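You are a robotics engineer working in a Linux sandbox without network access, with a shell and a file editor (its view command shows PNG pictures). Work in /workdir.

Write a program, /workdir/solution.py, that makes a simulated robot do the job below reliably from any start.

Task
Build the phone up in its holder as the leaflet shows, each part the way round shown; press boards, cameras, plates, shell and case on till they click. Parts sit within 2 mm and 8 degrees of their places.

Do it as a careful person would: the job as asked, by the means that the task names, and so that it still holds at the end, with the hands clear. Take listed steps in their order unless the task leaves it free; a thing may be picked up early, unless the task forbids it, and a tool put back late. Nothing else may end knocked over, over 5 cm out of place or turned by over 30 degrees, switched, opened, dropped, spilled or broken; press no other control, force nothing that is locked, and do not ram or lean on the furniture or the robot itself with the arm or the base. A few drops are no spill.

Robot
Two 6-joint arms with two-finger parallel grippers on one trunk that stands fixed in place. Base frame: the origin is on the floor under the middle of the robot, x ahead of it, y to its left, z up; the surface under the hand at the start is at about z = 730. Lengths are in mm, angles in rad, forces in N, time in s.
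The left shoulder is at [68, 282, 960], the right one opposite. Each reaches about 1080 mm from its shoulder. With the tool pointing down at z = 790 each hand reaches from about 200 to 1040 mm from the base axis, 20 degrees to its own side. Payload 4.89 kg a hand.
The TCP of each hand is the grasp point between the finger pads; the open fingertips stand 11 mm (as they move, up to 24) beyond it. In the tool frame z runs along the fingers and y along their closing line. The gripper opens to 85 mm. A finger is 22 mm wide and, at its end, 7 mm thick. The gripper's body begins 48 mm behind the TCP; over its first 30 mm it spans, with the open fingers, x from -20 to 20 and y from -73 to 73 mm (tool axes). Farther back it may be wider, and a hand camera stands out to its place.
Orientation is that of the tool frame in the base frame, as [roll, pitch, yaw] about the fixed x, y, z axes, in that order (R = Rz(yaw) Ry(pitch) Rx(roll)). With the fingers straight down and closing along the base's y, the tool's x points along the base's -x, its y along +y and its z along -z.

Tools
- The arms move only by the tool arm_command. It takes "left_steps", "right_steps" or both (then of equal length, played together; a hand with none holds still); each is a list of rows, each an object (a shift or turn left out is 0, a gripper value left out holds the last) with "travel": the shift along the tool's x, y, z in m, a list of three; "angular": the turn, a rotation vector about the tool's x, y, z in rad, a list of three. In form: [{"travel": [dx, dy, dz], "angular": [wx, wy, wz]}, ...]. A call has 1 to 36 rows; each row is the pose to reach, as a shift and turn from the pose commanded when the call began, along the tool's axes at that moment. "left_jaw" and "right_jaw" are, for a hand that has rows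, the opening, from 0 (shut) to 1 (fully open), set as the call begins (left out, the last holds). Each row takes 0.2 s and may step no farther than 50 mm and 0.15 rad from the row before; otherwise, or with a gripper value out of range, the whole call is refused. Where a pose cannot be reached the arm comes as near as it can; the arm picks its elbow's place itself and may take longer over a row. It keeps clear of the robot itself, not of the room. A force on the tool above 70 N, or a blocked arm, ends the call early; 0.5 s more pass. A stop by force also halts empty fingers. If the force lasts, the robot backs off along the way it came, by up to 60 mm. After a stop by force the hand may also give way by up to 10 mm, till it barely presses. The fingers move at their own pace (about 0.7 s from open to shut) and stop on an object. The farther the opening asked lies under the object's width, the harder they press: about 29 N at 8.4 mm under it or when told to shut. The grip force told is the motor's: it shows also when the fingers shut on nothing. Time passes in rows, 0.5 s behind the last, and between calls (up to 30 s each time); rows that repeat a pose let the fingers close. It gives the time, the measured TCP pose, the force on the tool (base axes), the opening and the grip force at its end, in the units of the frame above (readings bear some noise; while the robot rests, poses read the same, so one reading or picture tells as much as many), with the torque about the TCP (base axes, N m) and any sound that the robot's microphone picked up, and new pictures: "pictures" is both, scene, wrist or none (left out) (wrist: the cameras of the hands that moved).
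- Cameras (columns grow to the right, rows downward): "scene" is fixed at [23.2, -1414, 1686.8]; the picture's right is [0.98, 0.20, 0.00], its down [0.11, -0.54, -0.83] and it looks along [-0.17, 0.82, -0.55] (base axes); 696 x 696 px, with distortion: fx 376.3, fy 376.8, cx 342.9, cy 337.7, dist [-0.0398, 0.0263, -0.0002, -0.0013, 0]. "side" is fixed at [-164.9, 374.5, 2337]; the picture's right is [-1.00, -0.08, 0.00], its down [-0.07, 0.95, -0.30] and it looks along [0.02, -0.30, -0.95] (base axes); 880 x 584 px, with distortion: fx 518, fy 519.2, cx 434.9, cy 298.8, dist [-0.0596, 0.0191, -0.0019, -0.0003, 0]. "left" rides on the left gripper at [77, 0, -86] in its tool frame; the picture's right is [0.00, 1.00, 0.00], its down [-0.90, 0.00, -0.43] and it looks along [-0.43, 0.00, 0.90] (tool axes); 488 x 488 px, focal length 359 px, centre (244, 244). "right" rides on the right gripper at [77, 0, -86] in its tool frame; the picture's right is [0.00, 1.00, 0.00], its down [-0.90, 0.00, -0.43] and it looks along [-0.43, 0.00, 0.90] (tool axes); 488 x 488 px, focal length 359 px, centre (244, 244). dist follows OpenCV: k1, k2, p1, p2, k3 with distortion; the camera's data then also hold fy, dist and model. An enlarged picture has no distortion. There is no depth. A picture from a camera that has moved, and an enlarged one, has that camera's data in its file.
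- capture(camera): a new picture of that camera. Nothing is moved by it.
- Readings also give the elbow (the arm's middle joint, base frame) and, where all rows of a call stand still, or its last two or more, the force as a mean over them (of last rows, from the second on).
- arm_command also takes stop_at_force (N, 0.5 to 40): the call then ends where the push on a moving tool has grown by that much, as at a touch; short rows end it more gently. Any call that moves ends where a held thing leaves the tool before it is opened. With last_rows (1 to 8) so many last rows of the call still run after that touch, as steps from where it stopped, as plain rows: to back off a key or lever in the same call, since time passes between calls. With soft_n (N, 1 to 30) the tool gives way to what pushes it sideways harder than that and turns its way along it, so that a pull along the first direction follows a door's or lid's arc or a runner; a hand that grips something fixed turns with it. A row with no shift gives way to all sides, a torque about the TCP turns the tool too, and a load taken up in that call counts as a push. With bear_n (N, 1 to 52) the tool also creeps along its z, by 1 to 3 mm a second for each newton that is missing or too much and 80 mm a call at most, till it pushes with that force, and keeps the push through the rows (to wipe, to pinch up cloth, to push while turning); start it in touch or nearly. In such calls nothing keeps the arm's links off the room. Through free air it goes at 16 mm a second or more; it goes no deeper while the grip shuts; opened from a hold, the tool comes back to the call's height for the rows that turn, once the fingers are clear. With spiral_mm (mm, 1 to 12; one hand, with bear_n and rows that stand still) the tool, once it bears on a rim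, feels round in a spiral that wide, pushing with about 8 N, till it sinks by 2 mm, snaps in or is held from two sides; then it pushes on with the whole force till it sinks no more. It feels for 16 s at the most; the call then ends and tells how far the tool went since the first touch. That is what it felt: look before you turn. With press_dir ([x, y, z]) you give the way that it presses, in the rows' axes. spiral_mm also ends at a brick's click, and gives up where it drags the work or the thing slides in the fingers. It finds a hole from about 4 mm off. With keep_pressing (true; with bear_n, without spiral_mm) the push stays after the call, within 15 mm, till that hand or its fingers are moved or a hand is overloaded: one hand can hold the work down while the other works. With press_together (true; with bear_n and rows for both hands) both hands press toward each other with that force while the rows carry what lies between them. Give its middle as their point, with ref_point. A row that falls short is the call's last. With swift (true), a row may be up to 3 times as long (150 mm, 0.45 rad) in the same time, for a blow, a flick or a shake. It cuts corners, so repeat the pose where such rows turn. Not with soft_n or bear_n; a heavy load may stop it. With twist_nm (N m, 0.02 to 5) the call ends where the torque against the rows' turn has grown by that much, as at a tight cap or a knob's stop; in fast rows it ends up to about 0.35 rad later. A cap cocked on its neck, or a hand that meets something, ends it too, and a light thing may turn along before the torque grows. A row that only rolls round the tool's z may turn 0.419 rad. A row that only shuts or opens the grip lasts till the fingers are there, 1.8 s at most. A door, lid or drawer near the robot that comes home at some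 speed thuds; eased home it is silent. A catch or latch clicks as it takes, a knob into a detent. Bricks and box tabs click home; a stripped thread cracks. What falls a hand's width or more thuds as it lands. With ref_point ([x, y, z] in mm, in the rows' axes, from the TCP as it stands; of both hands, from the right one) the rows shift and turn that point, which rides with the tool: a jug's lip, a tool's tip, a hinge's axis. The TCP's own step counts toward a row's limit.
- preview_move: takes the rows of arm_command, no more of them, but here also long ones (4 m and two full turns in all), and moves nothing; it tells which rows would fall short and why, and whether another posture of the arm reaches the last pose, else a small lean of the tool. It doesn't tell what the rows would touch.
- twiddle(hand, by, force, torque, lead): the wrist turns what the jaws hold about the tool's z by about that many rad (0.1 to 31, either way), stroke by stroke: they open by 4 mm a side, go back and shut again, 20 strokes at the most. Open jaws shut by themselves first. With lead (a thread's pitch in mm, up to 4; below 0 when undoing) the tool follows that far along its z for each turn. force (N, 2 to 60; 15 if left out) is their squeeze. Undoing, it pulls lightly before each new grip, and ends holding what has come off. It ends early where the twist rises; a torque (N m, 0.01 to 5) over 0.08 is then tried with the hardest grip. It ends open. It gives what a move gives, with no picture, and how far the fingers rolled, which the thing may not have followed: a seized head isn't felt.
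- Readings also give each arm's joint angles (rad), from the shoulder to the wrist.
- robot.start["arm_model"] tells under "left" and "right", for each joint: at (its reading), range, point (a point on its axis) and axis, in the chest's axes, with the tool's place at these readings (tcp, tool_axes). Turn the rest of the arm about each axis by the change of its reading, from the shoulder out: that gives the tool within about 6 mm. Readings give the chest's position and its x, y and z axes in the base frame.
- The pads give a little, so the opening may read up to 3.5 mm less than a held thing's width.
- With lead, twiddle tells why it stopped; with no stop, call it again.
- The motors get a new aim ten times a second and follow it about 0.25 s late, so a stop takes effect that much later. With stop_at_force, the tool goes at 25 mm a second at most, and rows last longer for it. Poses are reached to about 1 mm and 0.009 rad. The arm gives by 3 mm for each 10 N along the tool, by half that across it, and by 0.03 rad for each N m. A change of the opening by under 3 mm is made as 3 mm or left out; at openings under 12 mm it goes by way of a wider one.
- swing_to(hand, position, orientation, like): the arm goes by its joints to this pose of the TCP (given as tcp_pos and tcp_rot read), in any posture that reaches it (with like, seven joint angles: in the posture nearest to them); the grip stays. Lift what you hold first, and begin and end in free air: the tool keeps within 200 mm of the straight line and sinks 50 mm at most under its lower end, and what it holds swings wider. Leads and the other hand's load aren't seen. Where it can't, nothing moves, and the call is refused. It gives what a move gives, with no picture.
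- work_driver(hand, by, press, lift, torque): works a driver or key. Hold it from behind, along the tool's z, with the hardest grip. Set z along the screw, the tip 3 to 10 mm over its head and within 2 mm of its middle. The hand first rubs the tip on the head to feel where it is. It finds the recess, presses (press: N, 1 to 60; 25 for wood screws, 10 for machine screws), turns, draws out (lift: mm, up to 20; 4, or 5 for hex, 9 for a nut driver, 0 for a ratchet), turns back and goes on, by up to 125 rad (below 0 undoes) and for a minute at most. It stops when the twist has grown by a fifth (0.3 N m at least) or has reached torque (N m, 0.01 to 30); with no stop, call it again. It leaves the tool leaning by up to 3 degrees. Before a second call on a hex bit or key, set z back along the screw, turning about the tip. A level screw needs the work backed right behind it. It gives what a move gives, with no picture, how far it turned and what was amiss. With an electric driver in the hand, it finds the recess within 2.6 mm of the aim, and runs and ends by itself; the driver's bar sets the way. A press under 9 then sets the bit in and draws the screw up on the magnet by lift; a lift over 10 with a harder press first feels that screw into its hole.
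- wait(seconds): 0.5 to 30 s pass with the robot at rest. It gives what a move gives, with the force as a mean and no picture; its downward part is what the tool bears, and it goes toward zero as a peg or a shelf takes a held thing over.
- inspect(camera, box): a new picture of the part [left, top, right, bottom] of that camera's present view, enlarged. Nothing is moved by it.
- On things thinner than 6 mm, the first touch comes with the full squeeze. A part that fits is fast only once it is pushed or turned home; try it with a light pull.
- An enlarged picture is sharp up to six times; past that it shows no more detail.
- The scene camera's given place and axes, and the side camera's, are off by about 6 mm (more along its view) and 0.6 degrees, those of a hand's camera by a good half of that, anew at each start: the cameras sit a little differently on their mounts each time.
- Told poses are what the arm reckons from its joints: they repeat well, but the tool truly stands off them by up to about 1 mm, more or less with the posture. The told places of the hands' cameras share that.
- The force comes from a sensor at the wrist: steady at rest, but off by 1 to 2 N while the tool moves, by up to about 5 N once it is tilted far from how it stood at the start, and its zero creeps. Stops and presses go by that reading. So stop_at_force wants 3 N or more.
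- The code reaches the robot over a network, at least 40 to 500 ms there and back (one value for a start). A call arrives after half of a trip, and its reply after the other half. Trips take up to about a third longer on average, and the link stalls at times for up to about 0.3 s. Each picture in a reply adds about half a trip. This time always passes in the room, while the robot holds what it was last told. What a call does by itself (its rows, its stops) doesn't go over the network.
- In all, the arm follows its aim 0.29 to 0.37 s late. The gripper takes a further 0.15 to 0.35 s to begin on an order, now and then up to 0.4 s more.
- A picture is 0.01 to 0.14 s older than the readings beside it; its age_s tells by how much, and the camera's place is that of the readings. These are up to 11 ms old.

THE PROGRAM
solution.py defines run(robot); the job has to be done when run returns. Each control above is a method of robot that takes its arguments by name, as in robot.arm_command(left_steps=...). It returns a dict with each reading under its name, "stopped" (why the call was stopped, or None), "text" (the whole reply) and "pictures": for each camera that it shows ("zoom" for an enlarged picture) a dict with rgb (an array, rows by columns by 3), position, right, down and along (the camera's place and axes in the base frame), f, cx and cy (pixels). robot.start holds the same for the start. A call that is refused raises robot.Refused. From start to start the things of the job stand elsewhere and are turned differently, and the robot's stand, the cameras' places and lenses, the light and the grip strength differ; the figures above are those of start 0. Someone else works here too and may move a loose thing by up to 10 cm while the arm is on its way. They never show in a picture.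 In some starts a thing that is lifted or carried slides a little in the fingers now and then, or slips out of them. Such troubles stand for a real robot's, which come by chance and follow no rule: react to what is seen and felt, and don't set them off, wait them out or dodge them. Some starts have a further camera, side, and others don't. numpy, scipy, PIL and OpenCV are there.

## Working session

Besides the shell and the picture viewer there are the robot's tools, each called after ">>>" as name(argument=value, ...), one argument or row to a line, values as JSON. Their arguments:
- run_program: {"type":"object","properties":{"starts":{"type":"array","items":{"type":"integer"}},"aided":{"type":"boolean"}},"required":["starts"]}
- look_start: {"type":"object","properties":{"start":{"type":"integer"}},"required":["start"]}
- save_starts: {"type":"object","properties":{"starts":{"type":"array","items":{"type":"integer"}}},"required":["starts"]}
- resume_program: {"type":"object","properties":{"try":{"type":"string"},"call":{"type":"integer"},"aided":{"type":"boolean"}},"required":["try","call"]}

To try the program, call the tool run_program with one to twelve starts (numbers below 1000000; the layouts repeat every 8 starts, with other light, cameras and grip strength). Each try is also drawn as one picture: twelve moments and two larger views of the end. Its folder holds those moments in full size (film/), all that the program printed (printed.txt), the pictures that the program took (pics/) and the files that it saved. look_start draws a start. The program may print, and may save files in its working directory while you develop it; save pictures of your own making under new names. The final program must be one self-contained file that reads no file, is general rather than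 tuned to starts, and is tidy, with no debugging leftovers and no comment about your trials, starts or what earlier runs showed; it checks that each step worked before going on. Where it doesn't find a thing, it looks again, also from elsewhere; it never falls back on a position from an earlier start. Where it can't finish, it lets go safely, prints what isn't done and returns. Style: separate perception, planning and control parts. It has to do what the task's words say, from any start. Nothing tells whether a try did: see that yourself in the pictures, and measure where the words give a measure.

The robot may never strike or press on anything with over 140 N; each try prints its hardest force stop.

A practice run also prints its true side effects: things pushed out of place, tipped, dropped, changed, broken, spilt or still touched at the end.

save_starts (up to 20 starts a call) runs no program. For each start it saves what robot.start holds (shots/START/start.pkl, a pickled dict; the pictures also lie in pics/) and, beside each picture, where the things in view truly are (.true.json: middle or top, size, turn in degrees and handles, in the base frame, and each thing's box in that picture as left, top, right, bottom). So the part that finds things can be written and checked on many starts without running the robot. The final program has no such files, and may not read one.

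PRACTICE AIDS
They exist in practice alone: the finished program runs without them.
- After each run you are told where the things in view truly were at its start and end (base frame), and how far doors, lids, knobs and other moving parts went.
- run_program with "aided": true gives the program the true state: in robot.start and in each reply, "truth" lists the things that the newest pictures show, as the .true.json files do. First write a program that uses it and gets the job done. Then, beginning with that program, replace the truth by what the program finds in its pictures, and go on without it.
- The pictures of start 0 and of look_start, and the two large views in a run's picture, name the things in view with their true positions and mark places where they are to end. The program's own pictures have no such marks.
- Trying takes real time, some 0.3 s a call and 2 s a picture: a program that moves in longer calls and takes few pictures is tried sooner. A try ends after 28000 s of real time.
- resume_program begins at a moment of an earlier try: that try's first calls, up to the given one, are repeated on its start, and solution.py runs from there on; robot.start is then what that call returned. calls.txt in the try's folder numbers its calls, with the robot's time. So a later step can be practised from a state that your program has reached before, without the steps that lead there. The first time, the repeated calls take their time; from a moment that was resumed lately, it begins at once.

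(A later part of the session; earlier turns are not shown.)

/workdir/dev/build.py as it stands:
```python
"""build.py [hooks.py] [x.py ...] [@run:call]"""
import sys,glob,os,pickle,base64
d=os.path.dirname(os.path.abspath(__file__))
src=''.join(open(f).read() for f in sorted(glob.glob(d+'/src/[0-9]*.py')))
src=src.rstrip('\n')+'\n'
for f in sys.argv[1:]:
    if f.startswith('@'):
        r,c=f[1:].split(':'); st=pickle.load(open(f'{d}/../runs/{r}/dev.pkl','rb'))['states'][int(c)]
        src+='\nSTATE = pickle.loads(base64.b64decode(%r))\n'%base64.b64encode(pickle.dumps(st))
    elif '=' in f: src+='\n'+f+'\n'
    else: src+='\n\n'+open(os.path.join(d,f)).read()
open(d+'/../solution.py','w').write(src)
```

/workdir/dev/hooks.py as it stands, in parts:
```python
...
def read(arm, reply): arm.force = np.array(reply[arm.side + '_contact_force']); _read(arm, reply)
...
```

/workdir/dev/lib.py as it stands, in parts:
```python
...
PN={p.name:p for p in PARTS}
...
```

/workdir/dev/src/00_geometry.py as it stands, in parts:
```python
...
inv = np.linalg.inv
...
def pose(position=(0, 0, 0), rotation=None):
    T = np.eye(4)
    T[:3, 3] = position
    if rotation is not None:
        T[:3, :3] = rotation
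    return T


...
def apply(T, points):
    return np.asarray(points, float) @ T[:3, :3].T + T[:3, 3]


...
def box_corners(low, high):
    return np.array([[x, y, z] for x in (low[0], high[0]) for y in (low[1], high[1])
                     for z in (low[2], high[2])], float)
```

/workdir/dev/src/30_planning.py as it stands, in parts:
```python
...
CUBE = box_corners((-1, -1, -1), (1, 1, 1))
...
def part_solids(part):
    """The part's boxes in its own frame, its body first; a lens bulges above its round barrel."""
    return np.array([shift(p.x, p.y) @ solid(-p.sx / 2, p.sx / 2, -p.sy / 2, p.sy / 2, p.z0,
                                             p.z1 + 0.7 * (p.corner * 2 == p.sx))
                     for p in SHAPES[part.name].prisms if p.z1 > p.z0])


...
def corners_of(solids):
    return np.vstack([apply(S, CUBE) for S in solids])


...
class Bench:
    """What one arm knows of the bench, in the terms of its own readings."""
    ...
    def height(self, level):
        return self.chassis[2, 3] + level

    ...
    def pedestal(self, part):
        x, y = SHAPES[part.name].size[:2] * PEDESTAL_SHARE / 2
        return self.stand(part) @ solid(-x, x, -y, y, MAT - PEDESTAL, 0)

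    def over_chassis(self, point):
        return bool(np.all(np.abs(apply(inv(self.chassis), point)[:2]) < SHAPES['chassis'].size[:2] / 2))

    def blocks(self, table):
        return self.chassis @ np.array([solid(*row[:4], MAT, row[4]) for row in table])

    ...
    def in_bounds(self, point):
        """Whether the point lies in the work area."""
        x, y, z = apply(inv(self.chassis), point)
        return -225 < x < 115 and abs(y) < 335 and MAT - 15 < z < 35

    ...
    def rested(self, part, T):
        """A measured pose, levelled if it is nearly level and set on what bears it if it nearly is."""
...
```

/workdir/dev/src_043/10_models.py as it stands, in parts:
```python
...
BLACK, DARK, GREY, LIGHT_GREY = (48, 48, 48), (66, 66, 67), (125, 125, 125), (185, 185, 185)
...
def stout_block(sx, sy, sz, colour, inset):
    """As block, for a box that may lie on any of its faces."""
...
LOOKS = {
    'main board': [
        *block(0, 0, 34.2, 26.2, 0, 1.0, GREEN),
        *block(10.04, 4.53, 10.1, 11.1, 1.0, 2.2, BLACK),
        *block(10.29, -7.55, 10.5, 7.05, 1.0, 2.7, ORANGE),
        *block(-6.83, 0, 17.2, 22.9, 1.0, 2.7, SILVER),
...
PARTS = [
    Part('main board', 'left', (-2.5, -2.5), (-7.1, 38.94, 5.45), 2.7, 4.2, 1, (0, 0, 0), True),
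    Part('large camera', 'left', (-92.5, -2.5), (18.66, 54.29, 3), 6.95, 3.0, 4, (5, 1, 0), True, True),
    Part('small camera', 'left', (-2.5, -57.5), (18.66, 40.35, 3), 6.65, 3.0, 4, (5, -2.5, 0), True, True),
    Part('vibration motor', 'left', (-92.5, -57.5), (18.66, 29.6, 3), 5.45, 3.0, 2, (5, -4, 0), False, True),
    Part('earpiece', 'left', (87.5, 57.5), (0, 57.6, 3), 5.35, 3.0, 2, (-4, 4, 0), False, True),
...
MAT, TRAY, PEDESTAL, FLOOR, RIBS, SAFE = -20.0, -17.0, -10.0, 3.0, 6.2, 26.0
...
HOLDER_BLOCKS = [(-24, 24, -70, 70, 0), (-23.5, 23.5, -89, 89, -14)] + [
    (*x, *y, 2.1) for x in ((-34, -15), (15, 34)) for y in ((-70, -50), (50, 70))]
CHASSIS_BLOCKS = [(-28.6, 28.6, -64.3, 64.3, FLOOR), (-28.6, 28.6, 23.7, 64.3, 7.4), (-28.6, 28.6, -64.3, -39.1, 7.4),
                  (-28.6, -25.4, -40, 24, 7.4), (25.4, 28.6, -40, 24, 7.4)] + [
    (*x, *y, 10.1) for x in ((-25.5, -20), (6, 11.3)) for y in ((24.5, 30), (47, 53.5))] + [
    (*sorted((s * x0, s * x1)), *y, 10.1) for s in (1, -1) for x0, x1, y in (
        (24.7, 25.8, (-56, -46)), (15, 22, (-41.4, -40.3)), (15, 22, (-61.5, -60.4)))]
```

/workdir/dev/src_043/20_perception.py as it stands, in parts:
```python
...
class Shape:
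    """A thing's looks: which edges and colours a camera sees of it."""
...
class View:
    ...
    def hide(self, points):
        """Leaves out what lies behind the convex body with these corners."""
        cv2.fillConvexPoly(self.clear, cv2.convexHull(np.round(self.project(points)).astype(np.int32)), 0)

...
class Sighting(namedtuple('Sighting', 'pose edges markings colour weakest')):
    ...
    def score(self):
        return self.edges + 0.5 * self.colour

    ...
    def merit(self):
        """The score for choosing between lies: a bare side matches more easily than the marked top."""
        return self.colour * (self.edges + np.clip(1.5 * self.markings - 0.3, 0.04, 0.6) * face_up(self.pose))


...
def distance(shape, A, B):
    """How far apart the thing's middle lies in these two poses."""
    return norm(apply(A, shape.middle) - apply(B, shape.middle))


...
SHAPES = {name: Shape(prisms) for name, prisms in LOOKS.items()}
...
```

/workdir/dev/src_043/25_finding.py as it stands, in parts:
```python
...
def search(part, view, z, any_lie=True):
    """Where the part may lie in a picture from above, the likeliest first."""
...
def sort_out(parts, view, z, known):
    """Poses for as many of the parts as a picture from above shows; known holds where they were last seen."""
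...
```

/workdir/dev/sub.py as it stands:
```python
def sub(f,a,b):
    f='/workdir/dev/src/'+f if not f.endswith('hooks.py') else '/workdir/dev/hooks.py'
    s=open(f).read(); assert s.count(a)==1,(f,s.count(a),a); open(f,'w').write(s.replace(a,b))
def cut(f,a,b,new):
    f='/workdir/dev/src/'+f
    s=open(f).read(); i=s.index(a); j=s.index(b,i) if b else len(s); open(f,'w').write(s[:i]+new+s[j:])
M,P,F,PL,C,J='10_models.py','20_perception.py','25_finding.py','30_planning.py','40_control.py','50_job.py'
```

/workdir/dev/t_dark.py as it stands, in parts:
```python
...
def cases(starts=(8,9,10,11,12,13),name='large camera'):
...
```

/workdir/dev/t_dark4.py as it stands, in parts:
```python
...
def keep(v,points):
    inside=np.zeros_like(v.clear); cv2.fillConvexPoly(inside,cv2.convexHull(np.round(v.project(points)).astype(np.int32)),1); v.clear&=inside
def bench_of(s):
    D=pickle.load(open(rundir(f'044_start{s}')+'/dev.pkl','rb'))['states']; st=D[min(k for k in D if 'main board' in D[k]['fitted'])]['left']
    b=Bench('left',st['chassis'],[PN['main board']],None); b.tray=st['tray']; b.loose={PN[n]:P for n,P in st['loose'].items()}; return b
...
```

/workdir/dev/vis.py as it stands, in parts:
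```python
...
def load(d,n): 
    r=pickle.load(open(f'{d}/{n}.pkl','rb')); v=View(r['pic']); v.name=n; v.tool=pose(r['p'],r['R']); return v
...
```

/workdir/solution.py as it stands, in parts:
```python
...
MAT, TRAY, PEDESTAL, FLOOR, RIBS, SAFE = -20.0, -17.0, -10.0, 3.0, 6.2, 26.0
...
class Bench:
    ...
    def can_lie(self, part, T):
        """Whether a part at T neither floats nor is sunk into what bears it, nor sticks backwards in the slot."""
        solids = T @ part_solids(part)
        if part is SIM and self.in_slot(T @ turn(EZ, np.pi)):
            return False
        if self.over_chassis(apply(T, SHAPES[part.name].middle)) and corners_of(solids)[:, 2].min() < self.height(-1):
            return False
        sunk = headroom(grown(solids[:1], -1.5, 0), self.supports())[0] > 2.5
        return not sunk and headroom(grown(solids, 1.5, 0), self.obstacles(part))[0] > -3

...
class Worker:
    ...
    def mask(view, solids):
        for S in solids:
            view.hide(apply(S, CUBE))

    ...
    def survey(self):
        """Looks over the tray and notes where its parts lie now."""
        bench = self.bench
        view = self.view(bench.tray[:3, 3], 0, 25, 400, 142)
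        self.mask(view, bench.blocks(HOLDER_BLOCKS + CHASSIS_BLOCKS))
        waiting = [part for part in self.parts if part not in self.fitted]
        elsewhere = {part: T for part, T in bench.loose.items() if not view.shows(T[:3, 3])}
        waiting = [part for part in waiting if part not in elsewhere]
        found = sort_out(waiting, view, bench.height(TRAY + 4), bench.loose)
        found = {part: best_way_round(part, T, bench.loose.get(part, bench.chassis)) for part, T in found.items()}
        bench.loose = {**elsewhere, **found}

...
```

```bash
cd /workdir/dev && for s in 10 11 12; do echo "--- $s"; awk '/== large camera/{c++} c>=1' ../runs/044_start$s/printed.txt | cut -c1-220 | head -22; done; sed -n 20,75p hooks.py | cut -c1-200
```

```text
--- 10
== large camera (call 207, cpu 53)
 #214 measure 0.08/0.00/0.91 [ 37.1 254.1  -6.1] [162.2  78.1  -0. ]
 #220 measure 0.48/0.53/0.90 [ 38.6 252.8 -16.7] [-79.9  -8.3  -9.8]
 #226 measure 0.22/0.01/0.89 [-71.6 250.6  -1.1] [-101.2  -26.7  -87.9]
 #230 measure 0.35/0.07/0.87 [-64.3 268.2 -10.1] [ 73.6 -95.6  71.6]
 #236 measure 0.29/0.05/0.85 [-50.6 136.7  -4.3] [   2.  -125.1   -0.5]
  #236 T: tcp-aim [ 0.35  0.09 -0.3 ] F [-0.2  0.3 -0.2] open 85.2 
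 #240 measure 0.46/0.00/0.96 [ 78.4 121.9 -14.4] [180.    0.3  -0. ]
 #244 measure 0.46/0.00/0.87 [-44.6 199.6 -25.4] [-180.     0.4   -0. ]
 #248 measure 0.52/0.63/0.89 [-53.  210.7  -9.8] [ 90.9  22.3 -21.1]
 #255 measure 0.61/0.00/0.86 [-138.   255.6  -12.5] [-180.     0.3    0. ]
 #259 measure 0.11/0.08/0.88 [-64.1 254.7 -10. ] [-0.   0.  66.4]
 #265 measure 0.22/0.23/0.88 [-53.2 136.9  -1.4] [-72.7  67.   72.7]
 plan -0.9 w 5.9 pinch 0 slack 2.5 at [-3.   2.3  3. ] pick 0/8 -> [-143.  195.   -3.] 90/-20
 #268 follow 0.31/0.90 [-1.64 -0.6  -0.12] [-1.8  1.6  0. ] open 10.9
  #272 T: tcp-aim [-0.03 -0.3  -0.62] F [-0.3  0.3  0. ] open 0.0 
Trying again: the fingers did not close on the large camera.
 #281 measure 0.38/0.00/0.83 [-61.9 198.1  -3.9] [77.3 77.5 63.9]
 #287 measure 0.38/0.00/0.82 [-56.2 197.8  -5.4] [127.2 127.4  -0. ]
 #295 measure 0.32/0.47/0.90 [ 38.6 251.9 -11.6] [-79.6  -9.8 -11.7]
 #301 measure 0.11/0.09/0.89 [-62.2 252.2 -12. ] [-0.   0.  28.1]
 #307 measure 0.52/0.00/0.88 [-142.7  253.9   -3.6] [180.  -0.   0.]
--- 11
== large camera (call 155, cpu 42)
  #158 T: tcp-aim [ 0.72  1.48 -0.7 ] F [-0.7 -2.1 -1.1] open 85.1 
 #162 measure 0.22/0.23/0.75 [ 76.4 267.5 -17.5] [-12.6  25.3  65. ]
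 #170 measure 0.48/0.00/0.94 [ 41.6 139.6  -6.1] [180.   -0.3   0. ]
 #174 measure 0.18/0.00/0.93 [-46.2 255.   -5.7] [146.  105.3  -0. ]
 #180 measure 0.43/0.56/0.90 [ 41.1 152.6 -10.7] [ 90.5  22.5 -22. ]
 #184 measure 0.49/0.55/0.90 [-45.2 190.7 -22.2] [ 46.6  94.2 -97.2]
 #188 measure 0.51/0.50/0.92 [-44.3 190.9 -23.5] [ 79.6  49.7 -49.9]
 #195 measure 0.66/0.00/0.91 [-136.1  256.2  -11.9] [-180.     0.2   -0. ]
 #199 measure 0.25/0.00/0.91 [-60.  254.8  -5.4] [-90.    0.6  -0.6]
 #205 measure 0.32/0.29/0.63 [-20.8  57.7   7.3] [ 0.  0. 88.]
 #209 measure 0.68/0.86/0.57 [-18.8  68.7  12. ] [ 43.4 101.9 -98.6]
 #213 measure 0.42/0.00/0.72 [-25.5  61.3   7.5] [-127.3 -127.3   -0. ]
 #217 measure 0.41/0.20/0.63 seat [  0.83 -13.96  -1.14] [-0.   0.  -0.1]
 plan 9.3 w 13.5 pinch 0 slack 2.5 at [ 0.  -6.5 -5.7] pick -90/55 -> [-141.  196.   -3.] 0/-35
 #229 follow 0.49/0.92 [-1.9   1.93  2.67] [-0.3 -0.  -0. ] open 18.9
  #229 T: tcp-aim [ 0.1  -0.09 -0.47] F [2.3 2.9 3.8] open 18.9 
Trying again: the large camera no longer lies where it was.
 #237 measure 0.50/0.00/0.94 [ 39.7 139.6  -5.2] [180.   -0.2  -0. ]
 #245 measure 0.50/0.00/0.94 [ 39.8 139.9  -5.8] [-180.    -0.1    0. ]
 #251 measure 0.11/0.07/0.81 [ 43.4 188.5  -4.5] [-0.   0.   5.2]
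 #259 measure 0.12/0.00/0.94 [-50.1 140.3  -0. ] [122.7 105.2  -3.7]
--- 12
== large camera (call 158, cpu 36)
 #165 measure 0.25/0.22/0.87 [ 39.7 140.3  -5.2] [-90.    1.2  -1.2]
 #171 measure 0.24/0.37/0.86 [ 40.3 152.9 -11.8] [90.   0.6  0.6]
 #175 measure 0.71/0.00/0.85 [ 41.7 139.6  -8.9] [-178.3    0.4   22.3]
 #179 measure 0.23/0.42/0.92 [ 21.2 195.2   4.5] [ 1.7 90.  -1.7]
 #183 measure 0.28/0.00/0.92 [ 31.4 196.   -0.6] [-138.8  114.6    0. ]
 #189 measure 0.56/0.00/0.92 [ 41.3 139.7  -8.1] [180.    0.9  -0. ]
 #193 measure 0.23/0.00/0.90 [ 47.5 198.7  -5.6] [178.8  21.    0. ]
 #199 measure 0.70/0.00/0.90 [ 41.6 139.6  -8.9] [178.4  -0.6 -21.9]
 #203 measure 0.57/0.00/0.85 [ 41.3 139.6  -7.7] [180.   -0.2   0. ]
 #207 measure 0.41/0.49/0.93 [ 22.  192.9   3.9] [-2.2 91.5 -2.6]
 #211 measure 0.23/0.00/0.92 [ 25.  192.3   1.2] [ 4.3 97.9 36. ]
 #217 measure 0.88/0.00/0.61 seat [  1.39 -14.34   4.06] [180.  -0.   0.]
 no plan
 nudge None
  #217 T: tcp-aim [1.09 0.27 0.13] F [-0.7 -0.2 -0.5] open 85.3 
Trying again: there is no way to get at the large camera.
 #221 measure 0.42/0.18/0.63 seat [ -1.19 -14.71  -2.04] [ 0.  -0.  -0.1]
 #227 measure 0.22/0.00/0.88 [-52.3 143.   -3.3] [126.8 127.7  -0. ]
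 #231 measure 0.61/0.00/0.87 [ 41.2 139.5  -7.8] [180.   0.  -0.]
 #235 measure 0.26/0.02/0.88 [-50.5 136.6  -3. ] [-163.5   -0.5   74.1]
 #241 measure 0.69/0.00/0.61 [18.1 37.7  9.4] [-141.8    1.8    5.5]
SPY = None; WORKERS = None; REC = []
def rel(T, part):
    b = WORKERS[part.side].bench; x = untwist(inv(b.chassis) @ T); return '%s %s' % (x[:3].round(1), np.degrees(x[3:]).round(1))
def off(A, B):
    x = untwist(inv(A) @ B); return '%s %s' % (x[:3], np.degrees(x[3:]).round(1))
def wrap(owner, name, after):
    f = owner[name] if isinstance(owner, dict) else getattr(owner, name)
    def g(*a, **k):
        r = f(*a, **k); after(r, *a, **k); return r
    owner.__setitem__(name, g) if isinstance(owner, dict) else setattr(owner, name, g)
_read = Arm.read
def read(arm, reply): arm.force = np.array(reply[arm.side + '_contact_force']); _read(arm, reply)
Arm.read = read
def _look(v, arm, *a): v.call = SPY.n; LOOKED[SPY.n] = (v.pose, arm.tcp)
LOOKED = {}
wrap(Arm, 'look', _look)
def rec(kind, part, views, T, r, tool=None):
    REC.append(dict(kind=kind, part=part.name, calls=[v.call for v in views], poses=[v.pose for v in views], clear=[np.packbits(v.clear) for v in views] if any(v.clear[8:-8,8:-8].min()==0 for v in vie
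def _m(r, part, views, T, *_):
    rec('measure', part, views, T, r); b = WORKERS[part.side].bench
    print(' #%d measure %.2f/%.2f/%.2f' % (SPY.n, *r[1:4]), 'seat ' + off(b.seat(part), best_way_round(part, r.pose, b.chassis)) if norm(r.pose[:2, 3] - b.seat(part)[:2, 3]) < 15 else rel(r.pose, part
wrap(globals(), 'measure', _m)
def _f(kind):
    def g(r, part, view, T, tool): rec(kind, part, [view], T, r, tool); print(' #%d %s %.2f/%.2f' % (SPY.n, kind, r.edges, r.colour), off(T, r.pose), 'open %.1f' % WORKERS[part.side].arm.opening)
    return g
wrap(globals(), 'follow', _f('follow')); wrap(globals(), 'as_gripped', lambda r, *a: _f('gripped')(r[0], *a))
def _h(r, imp, view, T, tool):
    part = next(p for p in PARTS if SHAPES[p.name].prisms is imp.prisms); rec('in_hand', part, [view], T, r, tool)
    print(' #%d in_hand %.2f' % (SPY.n, r.edges), '' if r.pose is T else 'SLID %s %.1f' % (tool[:3, :3].T @ (apply(r.pose, imp.middle) - apply(T, imp.middle)), np.degrees(angle_between(T, r.pose))), '
wrap(globals(), 'in_hand', _h)
def _ip(r, part, views, T): rec('in_place', part, views, T, r); print(' #%d in_place %.2f/%.2f/%.2f' % (SPY.n, *r[1:4]), off(T, r.pose))
wrap(globals(), 'in_place', _ip)
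def _p(p, b, part, T, *_):
    if p is None: return print(' no plan')
    g = p.grasp; e = lambda M: '%.0f/%.0f' % (np.degrees(attitude(M)[2]), np.degrees(np.arccos(min(1, -M[2, 2]))) * np.sign(M[2, 0] + 1e-6))
    print(' plan %.1f w %.1f pinch %d slack %.1f at %s pick %s -> %s %s' % (p.cost, g.width, g.pinch, g.slack, g.tips[:3, 3].round(1), e(T @ g.tips), (inv(b.chassis) @ p.goal)[:3, 3].round(), e(p.goal
wrap(Bench, 'plan', _p)
wrap(globals(), 'plan_drag', lambda r, part, T, *a: print(' nudge', r and ((r[0][:3, 3] - apply(T, SHAPES[part.name].middle)).round(1), round(np.degrees(attitude(r[0])[2])), (apply(r[1], T[:3, 3]) - T
wrap(Arm, 'drag', lambda r, arm, *a: print(' #%d dragged' % SPY.n, apply(r, arm.tcp[:3, 3]) - arm.tcp[:3, 3], round(np.degrees(heading(r)), 1), 'F', arm.force))
import sys
def caller(*names):
    fr = sys._getframe(3)
    return fr.f_locals if fr.f_code.co_name in names else None
def _lower(left, arm, *a):
    v = caller('set_down')
    if v: print('  drop %.1f left %.1f' % (v['drop'], left), arm.force, untwist(inv(v['goal']) @ arm.tcp @ v['held'])[:3])
wrap(Arm, 'lower', _lower)
def _feel(r, arm, target, *a):
    v = caller('touch')
    if v: print('  touch %.2f' % (arm.tcp[2, 3] - v['target'][2, 3]))
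wrap(Arm, 'feel', _feel)
def _push(r, arm, d, force):
    v = caller('press')
    if v: print('  press %d %.2f' % (force, r[2, 3] - v['target'][2, 3]), arm.clicks - v['heard'])
wrap(Arm, 'push', _push)
def _go(r, arm, *a, **k):
```

```bash
cd /workdir/dev && cat > t_dark5.py <<'E'
from t_dark4 import *
for s,c,v,T,st in cases():
    if abs(v.f-700)>3 and v.f>700: continue
    b=bench_of(s); print(s,c,round(v.f))
    if (s,c) not in ((8,182),(10,210),(11,158),(12,161),(13,243),(9,183)): continue
    for S in b.blocks(HOLDER_BLOCKS+CHASSIS_BLOCKS): v.hide(apply(S,CUBE))
    for mode in (0,1):
        w=copy.copy(v); w.clear=v.clear.copy()
        found=sort_out([p for p in PARTS if p.side=='left' and p.name!='main board'],w,b.height(TRAY+4),b.loose if mode==0 else {})
        print('   ',{p.name:(round(float(distance(shape,P,T))),round(P[2,2])) for p,P in found.items()})
E
python3 t_dark5.py; grep -n "loose" stress.py x11.py | cut -c1-220; sed -n 1,40p x11.py | cut -c1-200
```

```text
8 148 695
8 182 695
    {'antenna plate': (122, 1), 'board shield': (149, 1), 'loudspeaker': (66, 1), 'charging board': (148, 1), 'large camera': (187, 1), 'earpiece': (154, 1), 'vibration motor': (18, 1), 'small camera': (91, 0)}
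    {'antenna plate': (122, 1), 'board shield': (149, 1), 'loudspeaker': (65, 1), 'charging board': (148, 1), 'vibration motor': (19, 1), 'large camera': (188, 1), 'earpiece': (154, 1), 'small camera': (91, 0)}
9 127 700
9 183 695
    {'antenna plate': (105, 1), 'board shield': (165, 1), 'loudspeaker': (45, 1), 'charging board': (202, 1), 'large camera': (3, 1), 'earpiece': (151, 1), 'vibration motor': (99, 0), 'small camera': (135, 0)}
    {'antenna plate': (105, 1), 'board shield': (165, 1), 'loudspeaker': (45, 1), 'charging board': (201, 1), 'large camera': (190, 1), 'earpiece': (151, 1), 'vibration motor': (99, 0), 'small camera': (135, 0)}
10 154 689
10 210 689
    {'antenna plate': (136, 1), 'board shield': (199, 1), 'loudspeaker': (61, 1), 'charging board': (210, 1), 'earpiece': (173, 1), 'vibration motor': (63, 0), 'small camera': (110, 0), 'large camera': (202, 1)}
    {'antenna plate': (137, 1), 'board shield': (199, 1), 'loudspeaker': (61, 1), 'charging board': (210, 1), 'large camera': (202, 1), 'earpiece': (173, 1), 'vibration motor': (65, 0), 'small camera': (110, 0)}
11 124 700
11 158 700
    {'antenna plate': (93, 1), 'board shield': (144, 1), 'loudspeaker': (45, 1), 'charging board': (117, 1), 'large camera': (186, 1), 'earpiece': (147, 1), 'vibration motor': (118, 0), 'small camera': (100, 0)}
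    {'antenna plate': (93, 1), 'board shield': (144, 1), 'loudspeaker': (45, 1), 'charging board': (117, 1), 'large camera': (185, 1), 'vibration motor': (118, 0), 'earpiece': (147, 1), 'small camera': (100, 0)}
12 127 695
12 161 695
    {'antenna plate': (118, 1), 'board shield': (203, 1), 'loudspeaker': (48, 1), 'charging board': (182, 1), 'large camera': (225, -1), 'earpiece': (183, 1), 'vibration motor': (104, 0), 'small camera': (207, 0)}
    {'antenna plate': (118, 1), 'board shield': (203, 1), 'loudspeaker': (48, 1), 'charging board': (182, 1), 'large camera': (246, 1), 'vibration motor': (104, 0), 'earpiece': (183, 1), 'small camera': (207, 0)}
13 187 689
13 243 689
    {'antenna plate': (126, 1), 'board shield': (198, 1), 'loudspeaker': (53, 1), 'charging board': (204, 1), 'earpiece': (194, 1), 'vibration motor': (64, 0), 'small camera': (161, 0), 'large camera': (249, 1)}
    {'antenna plate': (126, 1), 'board shield': (199, 1), 'loudspeaker': (54, 1), 'charging board': (205, 1), 'vibration motor': (64, 0), 'large camera': (249, 1), 'earpiece': (194, 1), 'small camera': (161, 0)}
stress.py:18:            b.loose[part] = placed(b.chassis, np.r_[plan.goal[:2, 3], b.height(MAT)]) if done else plan.goal
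stress.py:31:        print('GAVE UP', t); w.fitted.append(part); w.bench.loose.pop(part, None); w.withdraw()
x11.py:19:    print('-- tumbled', part.name, 'up', up_axis(b.loose[part]), t and {k: v for k, v in t.items() if k in ('middle', 'size')})
x11.py:27:    w.bench.loose, w.bench.sighted, w.bench.failed = {}, [], []
TUMBLE = ('large camera', 'small camera', 'vibration motor')
def tumble(w, part, times):
    b, shape = w.bench, SHAPES[part.name]
    for k in range(times + 2):
        T = w.locate(part); O = b.obstacles(part); up = up_axis(T)[2]
        if 1 - up >= times: break
        last = 1 - up + 1 >= times; lie = pose(rotation=levelled(T)[:3, :3]); goals = []
        for _ in range(300):
            R = turn(EZ, rnd().uniform(0, 6.28)) @ rnd().choice(LIES)
            if round(R[2, 2]) != up - 1: continue
            p = apply(b.tray, (np.clip(part.stand[0] + rnd().uniform(-45, 45), -120, 120), np.clip(part.stand[1] + rnd().uniform(-45, 45), -70, 70), 0))
            G = centred(shape, R, p); G = shift(z=p[2] + 0.3 - apply(G, shape.corners)[:, 2].min()) @ G
            if headroom(grown(G @ part_solids(part), 1 if last else 12, 0), O)[0] <= 0: goals.append((G, rnd().random()))
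        plan = plan_handling(part, T, goals[:40], O, 3, b.reachable); _p(plan, b, part, T)
        if plan is None: break
        try: w.move(part, T, plan)
        except Trouble as t: print('tumble:', t)
    t = next((v for n, v in SPY.truth.items() if n == part.name), None)
    print('-- tumbled', part.name, 'up', up_axis(b.loose[part]), t and {k: v for k, v in t.items() if k in ('middle', 'size')})
def experiment(workers, fitted):
    w = workers['left']; w.get_bearings(); w.survey()
    for part in PARTS:
        if part.name in TUMBLE:
            print('== tumble', part.name)
            try: tumble(w, part, rnd().choice((1, 1, 2)))
            except Trouble as t: print('tumble failed', t)
    w.bench.loose, w.bench.sighted, w.bench.failed = {}, [], []
    for part in PARTS[:4]: w.fit(part)
    w.view(apply(w.bench.chassis, (18, 42, 6)), 0, 25, 200, 25); w.park()
```

```bash
cd /workdir/dev && sed -n '/^ *249 /,/^ *266 /p' ../runs/044_start10/calls.txt | cut -c1-110; cat > t_dark6.py <<'E'
from t_dark4 import *
for s,c,v,T,st in cases((10,)):
    if c!=250: continue
    b=bench_of(s)
    for p,P in b.loose.items():
        if p!=part:
            for S in P@part_solids(p): v.hide(apply(S,CUBE))
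    for S in b.blocks(HOLDER_BLOCKS+CHASSIS_BLOCKS): v.hide(apply(S,CUBE))
    print(apply(inv(b.chassis),T[:3,3]))
    for x in search(part,v,b.height(TRAY+4)): print(apply(inv(b.chassis),x.pose[:3,3]),x.pose[2,:3],np.array(x[1:]),'%.2f %.2f'%(x.score(),x.merit()))
E
python3 t_dark6.py
```

```text
249 397.4 s arm_command
250 397.4 s inspect
251 400.0 s arm_command
252 400.1 s inspect
253 400.2 s preview_move
254 402.3 s arm_command
255 402.4 s inspect
256 407.0 s arm_command
257 407.1 s inspect
258 409.2 s arm_command
259 409.3 s inspect
260 414.1 s arm_command
261 414.1 s inspect
262 416.9 s arm_command
263 417.0 s inspect
264 419.1 s arm_command
265 419.2 s inspect
266 424.9 s arm_command
[-162.02  206.83   -9.81]
[-248.72  212.28  -12.52] [-0.26  0.38  0.89] [0.49 0.78 0.8  0.52] 0.89 0.88
[-155.57  211.16  -12.78] [-0.   -0.43  0.91] [0.38 0.47 0.88 0.3 ] 0.82 0.69
[-140.01  254.72   -6.65] [ 0.4  -0.08 -0.91] [0.75 0.   0.8  0.5 ] 1.15 0.60
[-63.34 254.5   -6.81] [ 0.01 -0.14 -0.99] [0.68 0.   0.86 0.59] 1.11 0.59
[-237.96  172.79   -8.75] [-0.91  0.28 -0.29] [0.58 0.64 0.96 0.22] 1.06 0.55
[-41.56 337.92 -12.68] [-0.37  0.1   0.93] [0.41 0.16 0.93 0.37] 0.87 0.42
[-62.51 255.23 -12.97] [0.3  0.33 0.9 ] [0.38 0.13 0.89 0.39] 0.82 0.37
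[-35.54 275.96  -7.07] [-0.03  0.85 -0.52] [0.39 0.   0.92 0.17] 0.85 0.36
[-137.86  255.51  -13.11] [0.3  0.14 0.94] [0.37 0.01 0.83 0.25] 0.78 0.34
[-64.22 271.5  -12.12] [-0.39 -0.02  0.92] [0.34 0.02 0.89 0.11] 0.78 0.34
```

```bash
cd /workdir/dev && cat > t_dark7.py <<'E'
from t_dark4 import *
tot={}
seen={}
for s,c,v0,T,st in cases():
    if v0.f<710: continue
    seen[s]=seen.get(s,0)+1
    if seen[s]>6: continue
    b=bench_of(s); line=f'{s} {c} '
    for mode in range(4):
        v=copy.copy(v0); v.clear=v0.clear.copy()
        for p,P in b.loose.items():
            if p!=part:
                for S in P@part_solids(p): v.hide(apply(S,CUBE))
        for S in b.blocks(HOLDER_BLOCKS+CHASSIS_BLOCKS): v.hide(apply(S,CUBE))
        if mode>1: keep(v,apply(b.chassis,box_corners((-225,-335,MAT),(115,335,MAT))))
        if mode>0:
            for p in PARTS:
                if p.side=='left' and p!=part: v.hide(apply(b.pedestal(p),CUBE))
        SHAPES.pop('large camera from afar',None)
        if mode==3: SHAPES['large camera from afar']=Shape(stout_block(13.5,13.5,5.9,BLACK,0.4)+LOOKS['large camera'][1:])
        res=[x for x in search(part,v,b.height(TRAY+4)) if b.in_bounds(x.pose[:3,3])]
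        res=[x for x in res if x.score()>0.85]
        k=[i for i,x in enumerate(res) if distance(shape,x.pose,T)<9]
        line+=' | %s of %d %s'%(k,len(res),'%.2f'%res[k[0]].score() if k else '')
    print(line)
E
python3 t_dark7.py
```

```text
8 222  | [0] of 4 1.24 | [0] of 3 1.24 | [0] of 3 1.24 | [0] of 3 1.36
10 250  | [] of 2  | [] of 0  | [] of 1  | [] of 1 
10 289  | [3] of 7 1.20 | [0] of 1 1.20 | [0] of 1 1.20 | [0] of 3 1.22
10 309  | [] of 2  | [] of 0  | [] of 2  | [] of 1 
10 377  | [] of 1  | [] of 1  | [] of 2  | [] of 1 
10 385  | [] of 1  | [0] of 1 0.91 | [0] of 1 0.91 | [] of 1 
11 190  | [] of 4  | [0] of 2 1.28 | [0] of 2 1.28 | [0] of 3 1.27
11 501  | [] of 4  | [0] of 2 1.30 | [0] of 2 1.30 | [0] of 3 1.26
13 291  | [1] of 5 1.09 | [0] of 3 1.09 | [0, 1] of 5 0.88 | [0] of 2 1.39
```

```bash
cd /workdir/dev && cat > t_low.py <<'E'
from lib import *
rows=[]
for f in sorted(glob.glob(_d+'/../runs/0[34]*/dev.pkl')) if 0 else sorted(glob.glob('/workdir/runs/0[34]*/dev.pkl')):
    try: D=pickle.load(open(f,'rb'))
    except Exception as e: continue
    for e in D['rec']:
        if e['kind']!='measure' or 'chassis' not in e: continue
        p=PN[e['part']]
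        if not p.tumbles: continue
        b=Bench('left',e['chassis'],[],None); T=b.rested(p,e['out']); sh=SHAPES[p.name]
        sc=e['score'][0]+0.5*e['score'][-1]
        if b.over_chassis(apply(T,sh.middle)) and sc>0.8:
            rows.append((corners_of(T@part_solids(p))[:,2].min()-b.height(0),f.split('/')[-2],e['calls'][-1],p.name,np.round(e['score'],2),round(T[2,2],2),apply(inv(b.chassis),apply(T,sh.middle)).round(1)))
rows.sort(key=lambda r:r[0]); print(len(rows))
for r in rows:
    if -1.2<r[0]<1.8: print('%.1f'%r[0],*r[1:])
E
python3 t_low.py | cut -c1-150 | head -60
```

```text
508
-0.8 034_start10 295 large camera [0.79 0.62] -1.0 [19.  38.7  2.7]
-0.8 044_start12 537 large camera [0.75 0.61] -1.0 [19.6 38.1  2.8]
-0.7 044_start12 655 large camera [0.91 0.69] -1.0 [20.6 40.7  2.9]
-0.6 044_start10 685 large camera [0.59 0.66] -0.91 [ 4.3 44.6  4.9]
-0.5 044_start12 459 large camera [0.81 0.69] -1.0 [20.5 40.7  3. ]
-0.5 040_start10 178 small camera [0.77 0.51] -0.16 [ 3.1 31.1  5.8]
-0.5 044_start12 419 large camera [0.53 0.72] -0.77 [ 4.5 44.8  5.8]
-0.5 036_start14 265 vibration motor [0.53 0.6 ] 0.08 [ -6.8 -43.6   3.4]
-0.5 044_start12 465 large camera [0.78 0.68] -1.0 [19.9 39.6  3.1]
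-0.3 044_start10 625 large camera [0.54 0.73] -0.76 [ 4.  44.6  6. ]
-0.3 044_start12 491 large camera [0.46 0.71] -0.8 [ 4.6 43.5  5.8]
-0.2 044_start11 635 large camera [0.61 0.66] -1.0 [20.2 39.4  3.3]
-0.0 044_start13 793 vibration motor [0.8  0.83] -0.65 [19.6 28.8  6.6]
-0.0 044_start12 310 large camera [0.53 0.68] -1.0 [20.3 38.8  3.5]
0.1 044_start12 217 large camera [0.88 0.61] -1.0 [20.1 40.   3.6]
0.1 044_start12 241 large camera [0.69 0.61] -0.78 [17.9 39.8  6.7]
0.3 034_start10 271 large camera [0.73 0.67] -1.0 [19.3 40.3  3.8]
0.3 034_start10 283 large camera [0.74 0.65] -1.0 [19.5 40.4  3.8]
0.3 044_start10 723 large camera [0.73 0.63] -1.0 [19.6 40.3  3.8]
0.3 044_start11 727 large camera [0.72 0.65] -1.0 [20.1 40.2  3.8]
0.3 044_start11 683 large camera [0.74 0.66] -1.0 [20.  40.1  3.9]
0.3 044_start11 779 large camera [0.75 0.66] -1.0 [19.8 40.3  3.9]
0.4 034_start10 265 large camera [0.73 0.69] -1.0 [19.5 40.3  4. ]
0.4 034_start10 307 large camera [0.7  0.67] -1.0 [19.5 40.4  4. ]
0.4 044_start12 561 large camera [0.73 0.69] -1.0 [19.9 39.9  4. ]
0.5 034_start10 313 large camera [0.74 0.66] -1.0 [19.2 40.3  4. ]
0.5 034_start10 227 large camera [0.72 0.69] -1.0 [19.3 40.5  4. ]
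0.5 034_start10 221 large camera [0.75 0.68] -1.0 [19.3 40.5  4.1]
0.5 034_start10 301 large camera [0.72 0.67] -1.0 [19.3 40.3  4.1]
0.5 044_start12 387 large camera [0.71 0.69] -1.0 [19.8 40.   4.1]
0.5 044_start12 437 large camera [0.72 0.68] -1.0 [19.8 39.8  4.1]
0.6 034_start10 277 large camera [0.71 0.66] -1.0 [19.3 40.3  4.1]
0.6 034_start10 215 large camera [0.73 0.65] -1.0 [19.2 40.5  4.1]
0.6 034_start10 253 large camera [0.74 0.68] -1.0 [19.5 40.3  4.1]
0.6 034_start10 289 large camera [0.7  0.66] -1.0 [19.3 40.3  4.2]
0.6 044_start12 393 large camera [0.73 0.7 ] -1.0 [19.7 40.1  4.2]
0.7 034_start10 247 large camera [0.7  0.69] -1.0 [19.2 40.2  4.2]
0.7 044_start10 711 large camera [0.7  0.66] -1.0 [19.6 40.2  4.2]
0.7 034_start10 259 large camera [0.69 0.66] -1.0 [19.3 40.3  4.2]
0.8 034_start10 202 large camera [0.73 0.65] -1.0 [19.4 40.8  4.3]
0.8 044_start10 781 large camera [0.68 0.66] -1.0 [19.3 40.2  4.4]
0.9 044_start12 661 large camera [0.67 0.69] -1.0 [19.2 39.8  4.5]
1.0 044_start11 741 large camera [0.64 0.66] -1.0 [20.  40.2  4.5]
1.0 044_start10 512 large camera [0.45 0.75] -0.0 [ 4.8 43.4  7.8]
1.0 044_start11 578 large camera [0.59 0.66] -1.0 [19.  40.6  4.6]
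1.1 044_start10 518 large camera [0.67 0.66] -1.0 [18.8 40.2  4.7]
1.3 044_start11 353 large camera [0.49 0.64] -1.0 [20.  54.9  4.8]
1.4 044_start12 593 large camera [0.49 0.96] -1.0 [-12.9 -29.3   5. ]
1.4 035_start51 1905 vibration motor [0.49 0.9 ] -0.0 [-12.1  47.4   5. ]
1.5 034_start15 598 earpiece [0.55 0.65] 0.7 [-0.2 58.   7.7]
1.5 041_start92 213 earpiece [0.96 0.66] 1.0 [ 0.4 56.7  4.6]
```

```bash
cd /workdir/dev && cat > /tmp/e.py <<'E'
from sub import *
sub(PL,"""        if self.over_chassis(apply(T, SHAPES[part.name].middle)) and corners_of(solids)[:, 2].min() < self.height(-1):
""","""        deepest = self.height(FLOOR - (1.8 if part.tumbles else 4))
        if self.over_chassis(apply(T, SHAPES[part.name].middle)) and corners_of(solids)[:, 2].min() < deepest:
""")
sub(J,"""                    self.mask(view, bench.blocks(HOLDER_BLOCKS + CHASSIS_BLOCKS))
                sightings = [seen""","""                    self.mask(view, bench.blocks(HOLDER_BLOCKS + CHASSIS_BLOCKS))
                if part.tumbles and not yaw:    # from afar, a bare pedestal looks much like a small dark part
                    self.mask(view, [bench.pedestal(other) for other in self.parts if other is not part])
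                sightings = [seen""")
E
PYTHONPATH=. python3 /tmp/e.py && diff -r src src_043; cd .. && python3 dev/build.py hooks.py stress.py x11.py CAP=800 && python3 -c "import ast;ast.parse(open('solution.py').read())"
```

```text
diff -r src/30_planning.py src_043/30_planning.py
297,298c297
<         deepest = self.height(FLOOR - (1.8 if part.tumbles else 4))
<         if self.over_chassis(apply(T, SHAPES[part.name].middle)) and corners_of(solids)[:, 2].min() < deepest:
---
>         if self.over_chassis(apply(T, SHAPES[part.name].middle)) and corners_of(solids)[:, 2].min() < self.height(-1):
diff -r src/50_job.py src_043/50_job.py
185,186d184
<                 if part.tumbles and not yaw:    # from afar, a bare pedestal looks much like a small dark part
<                     self.mask(view, [bench.pedestal(other) for other in self.parts if other is not part])
```

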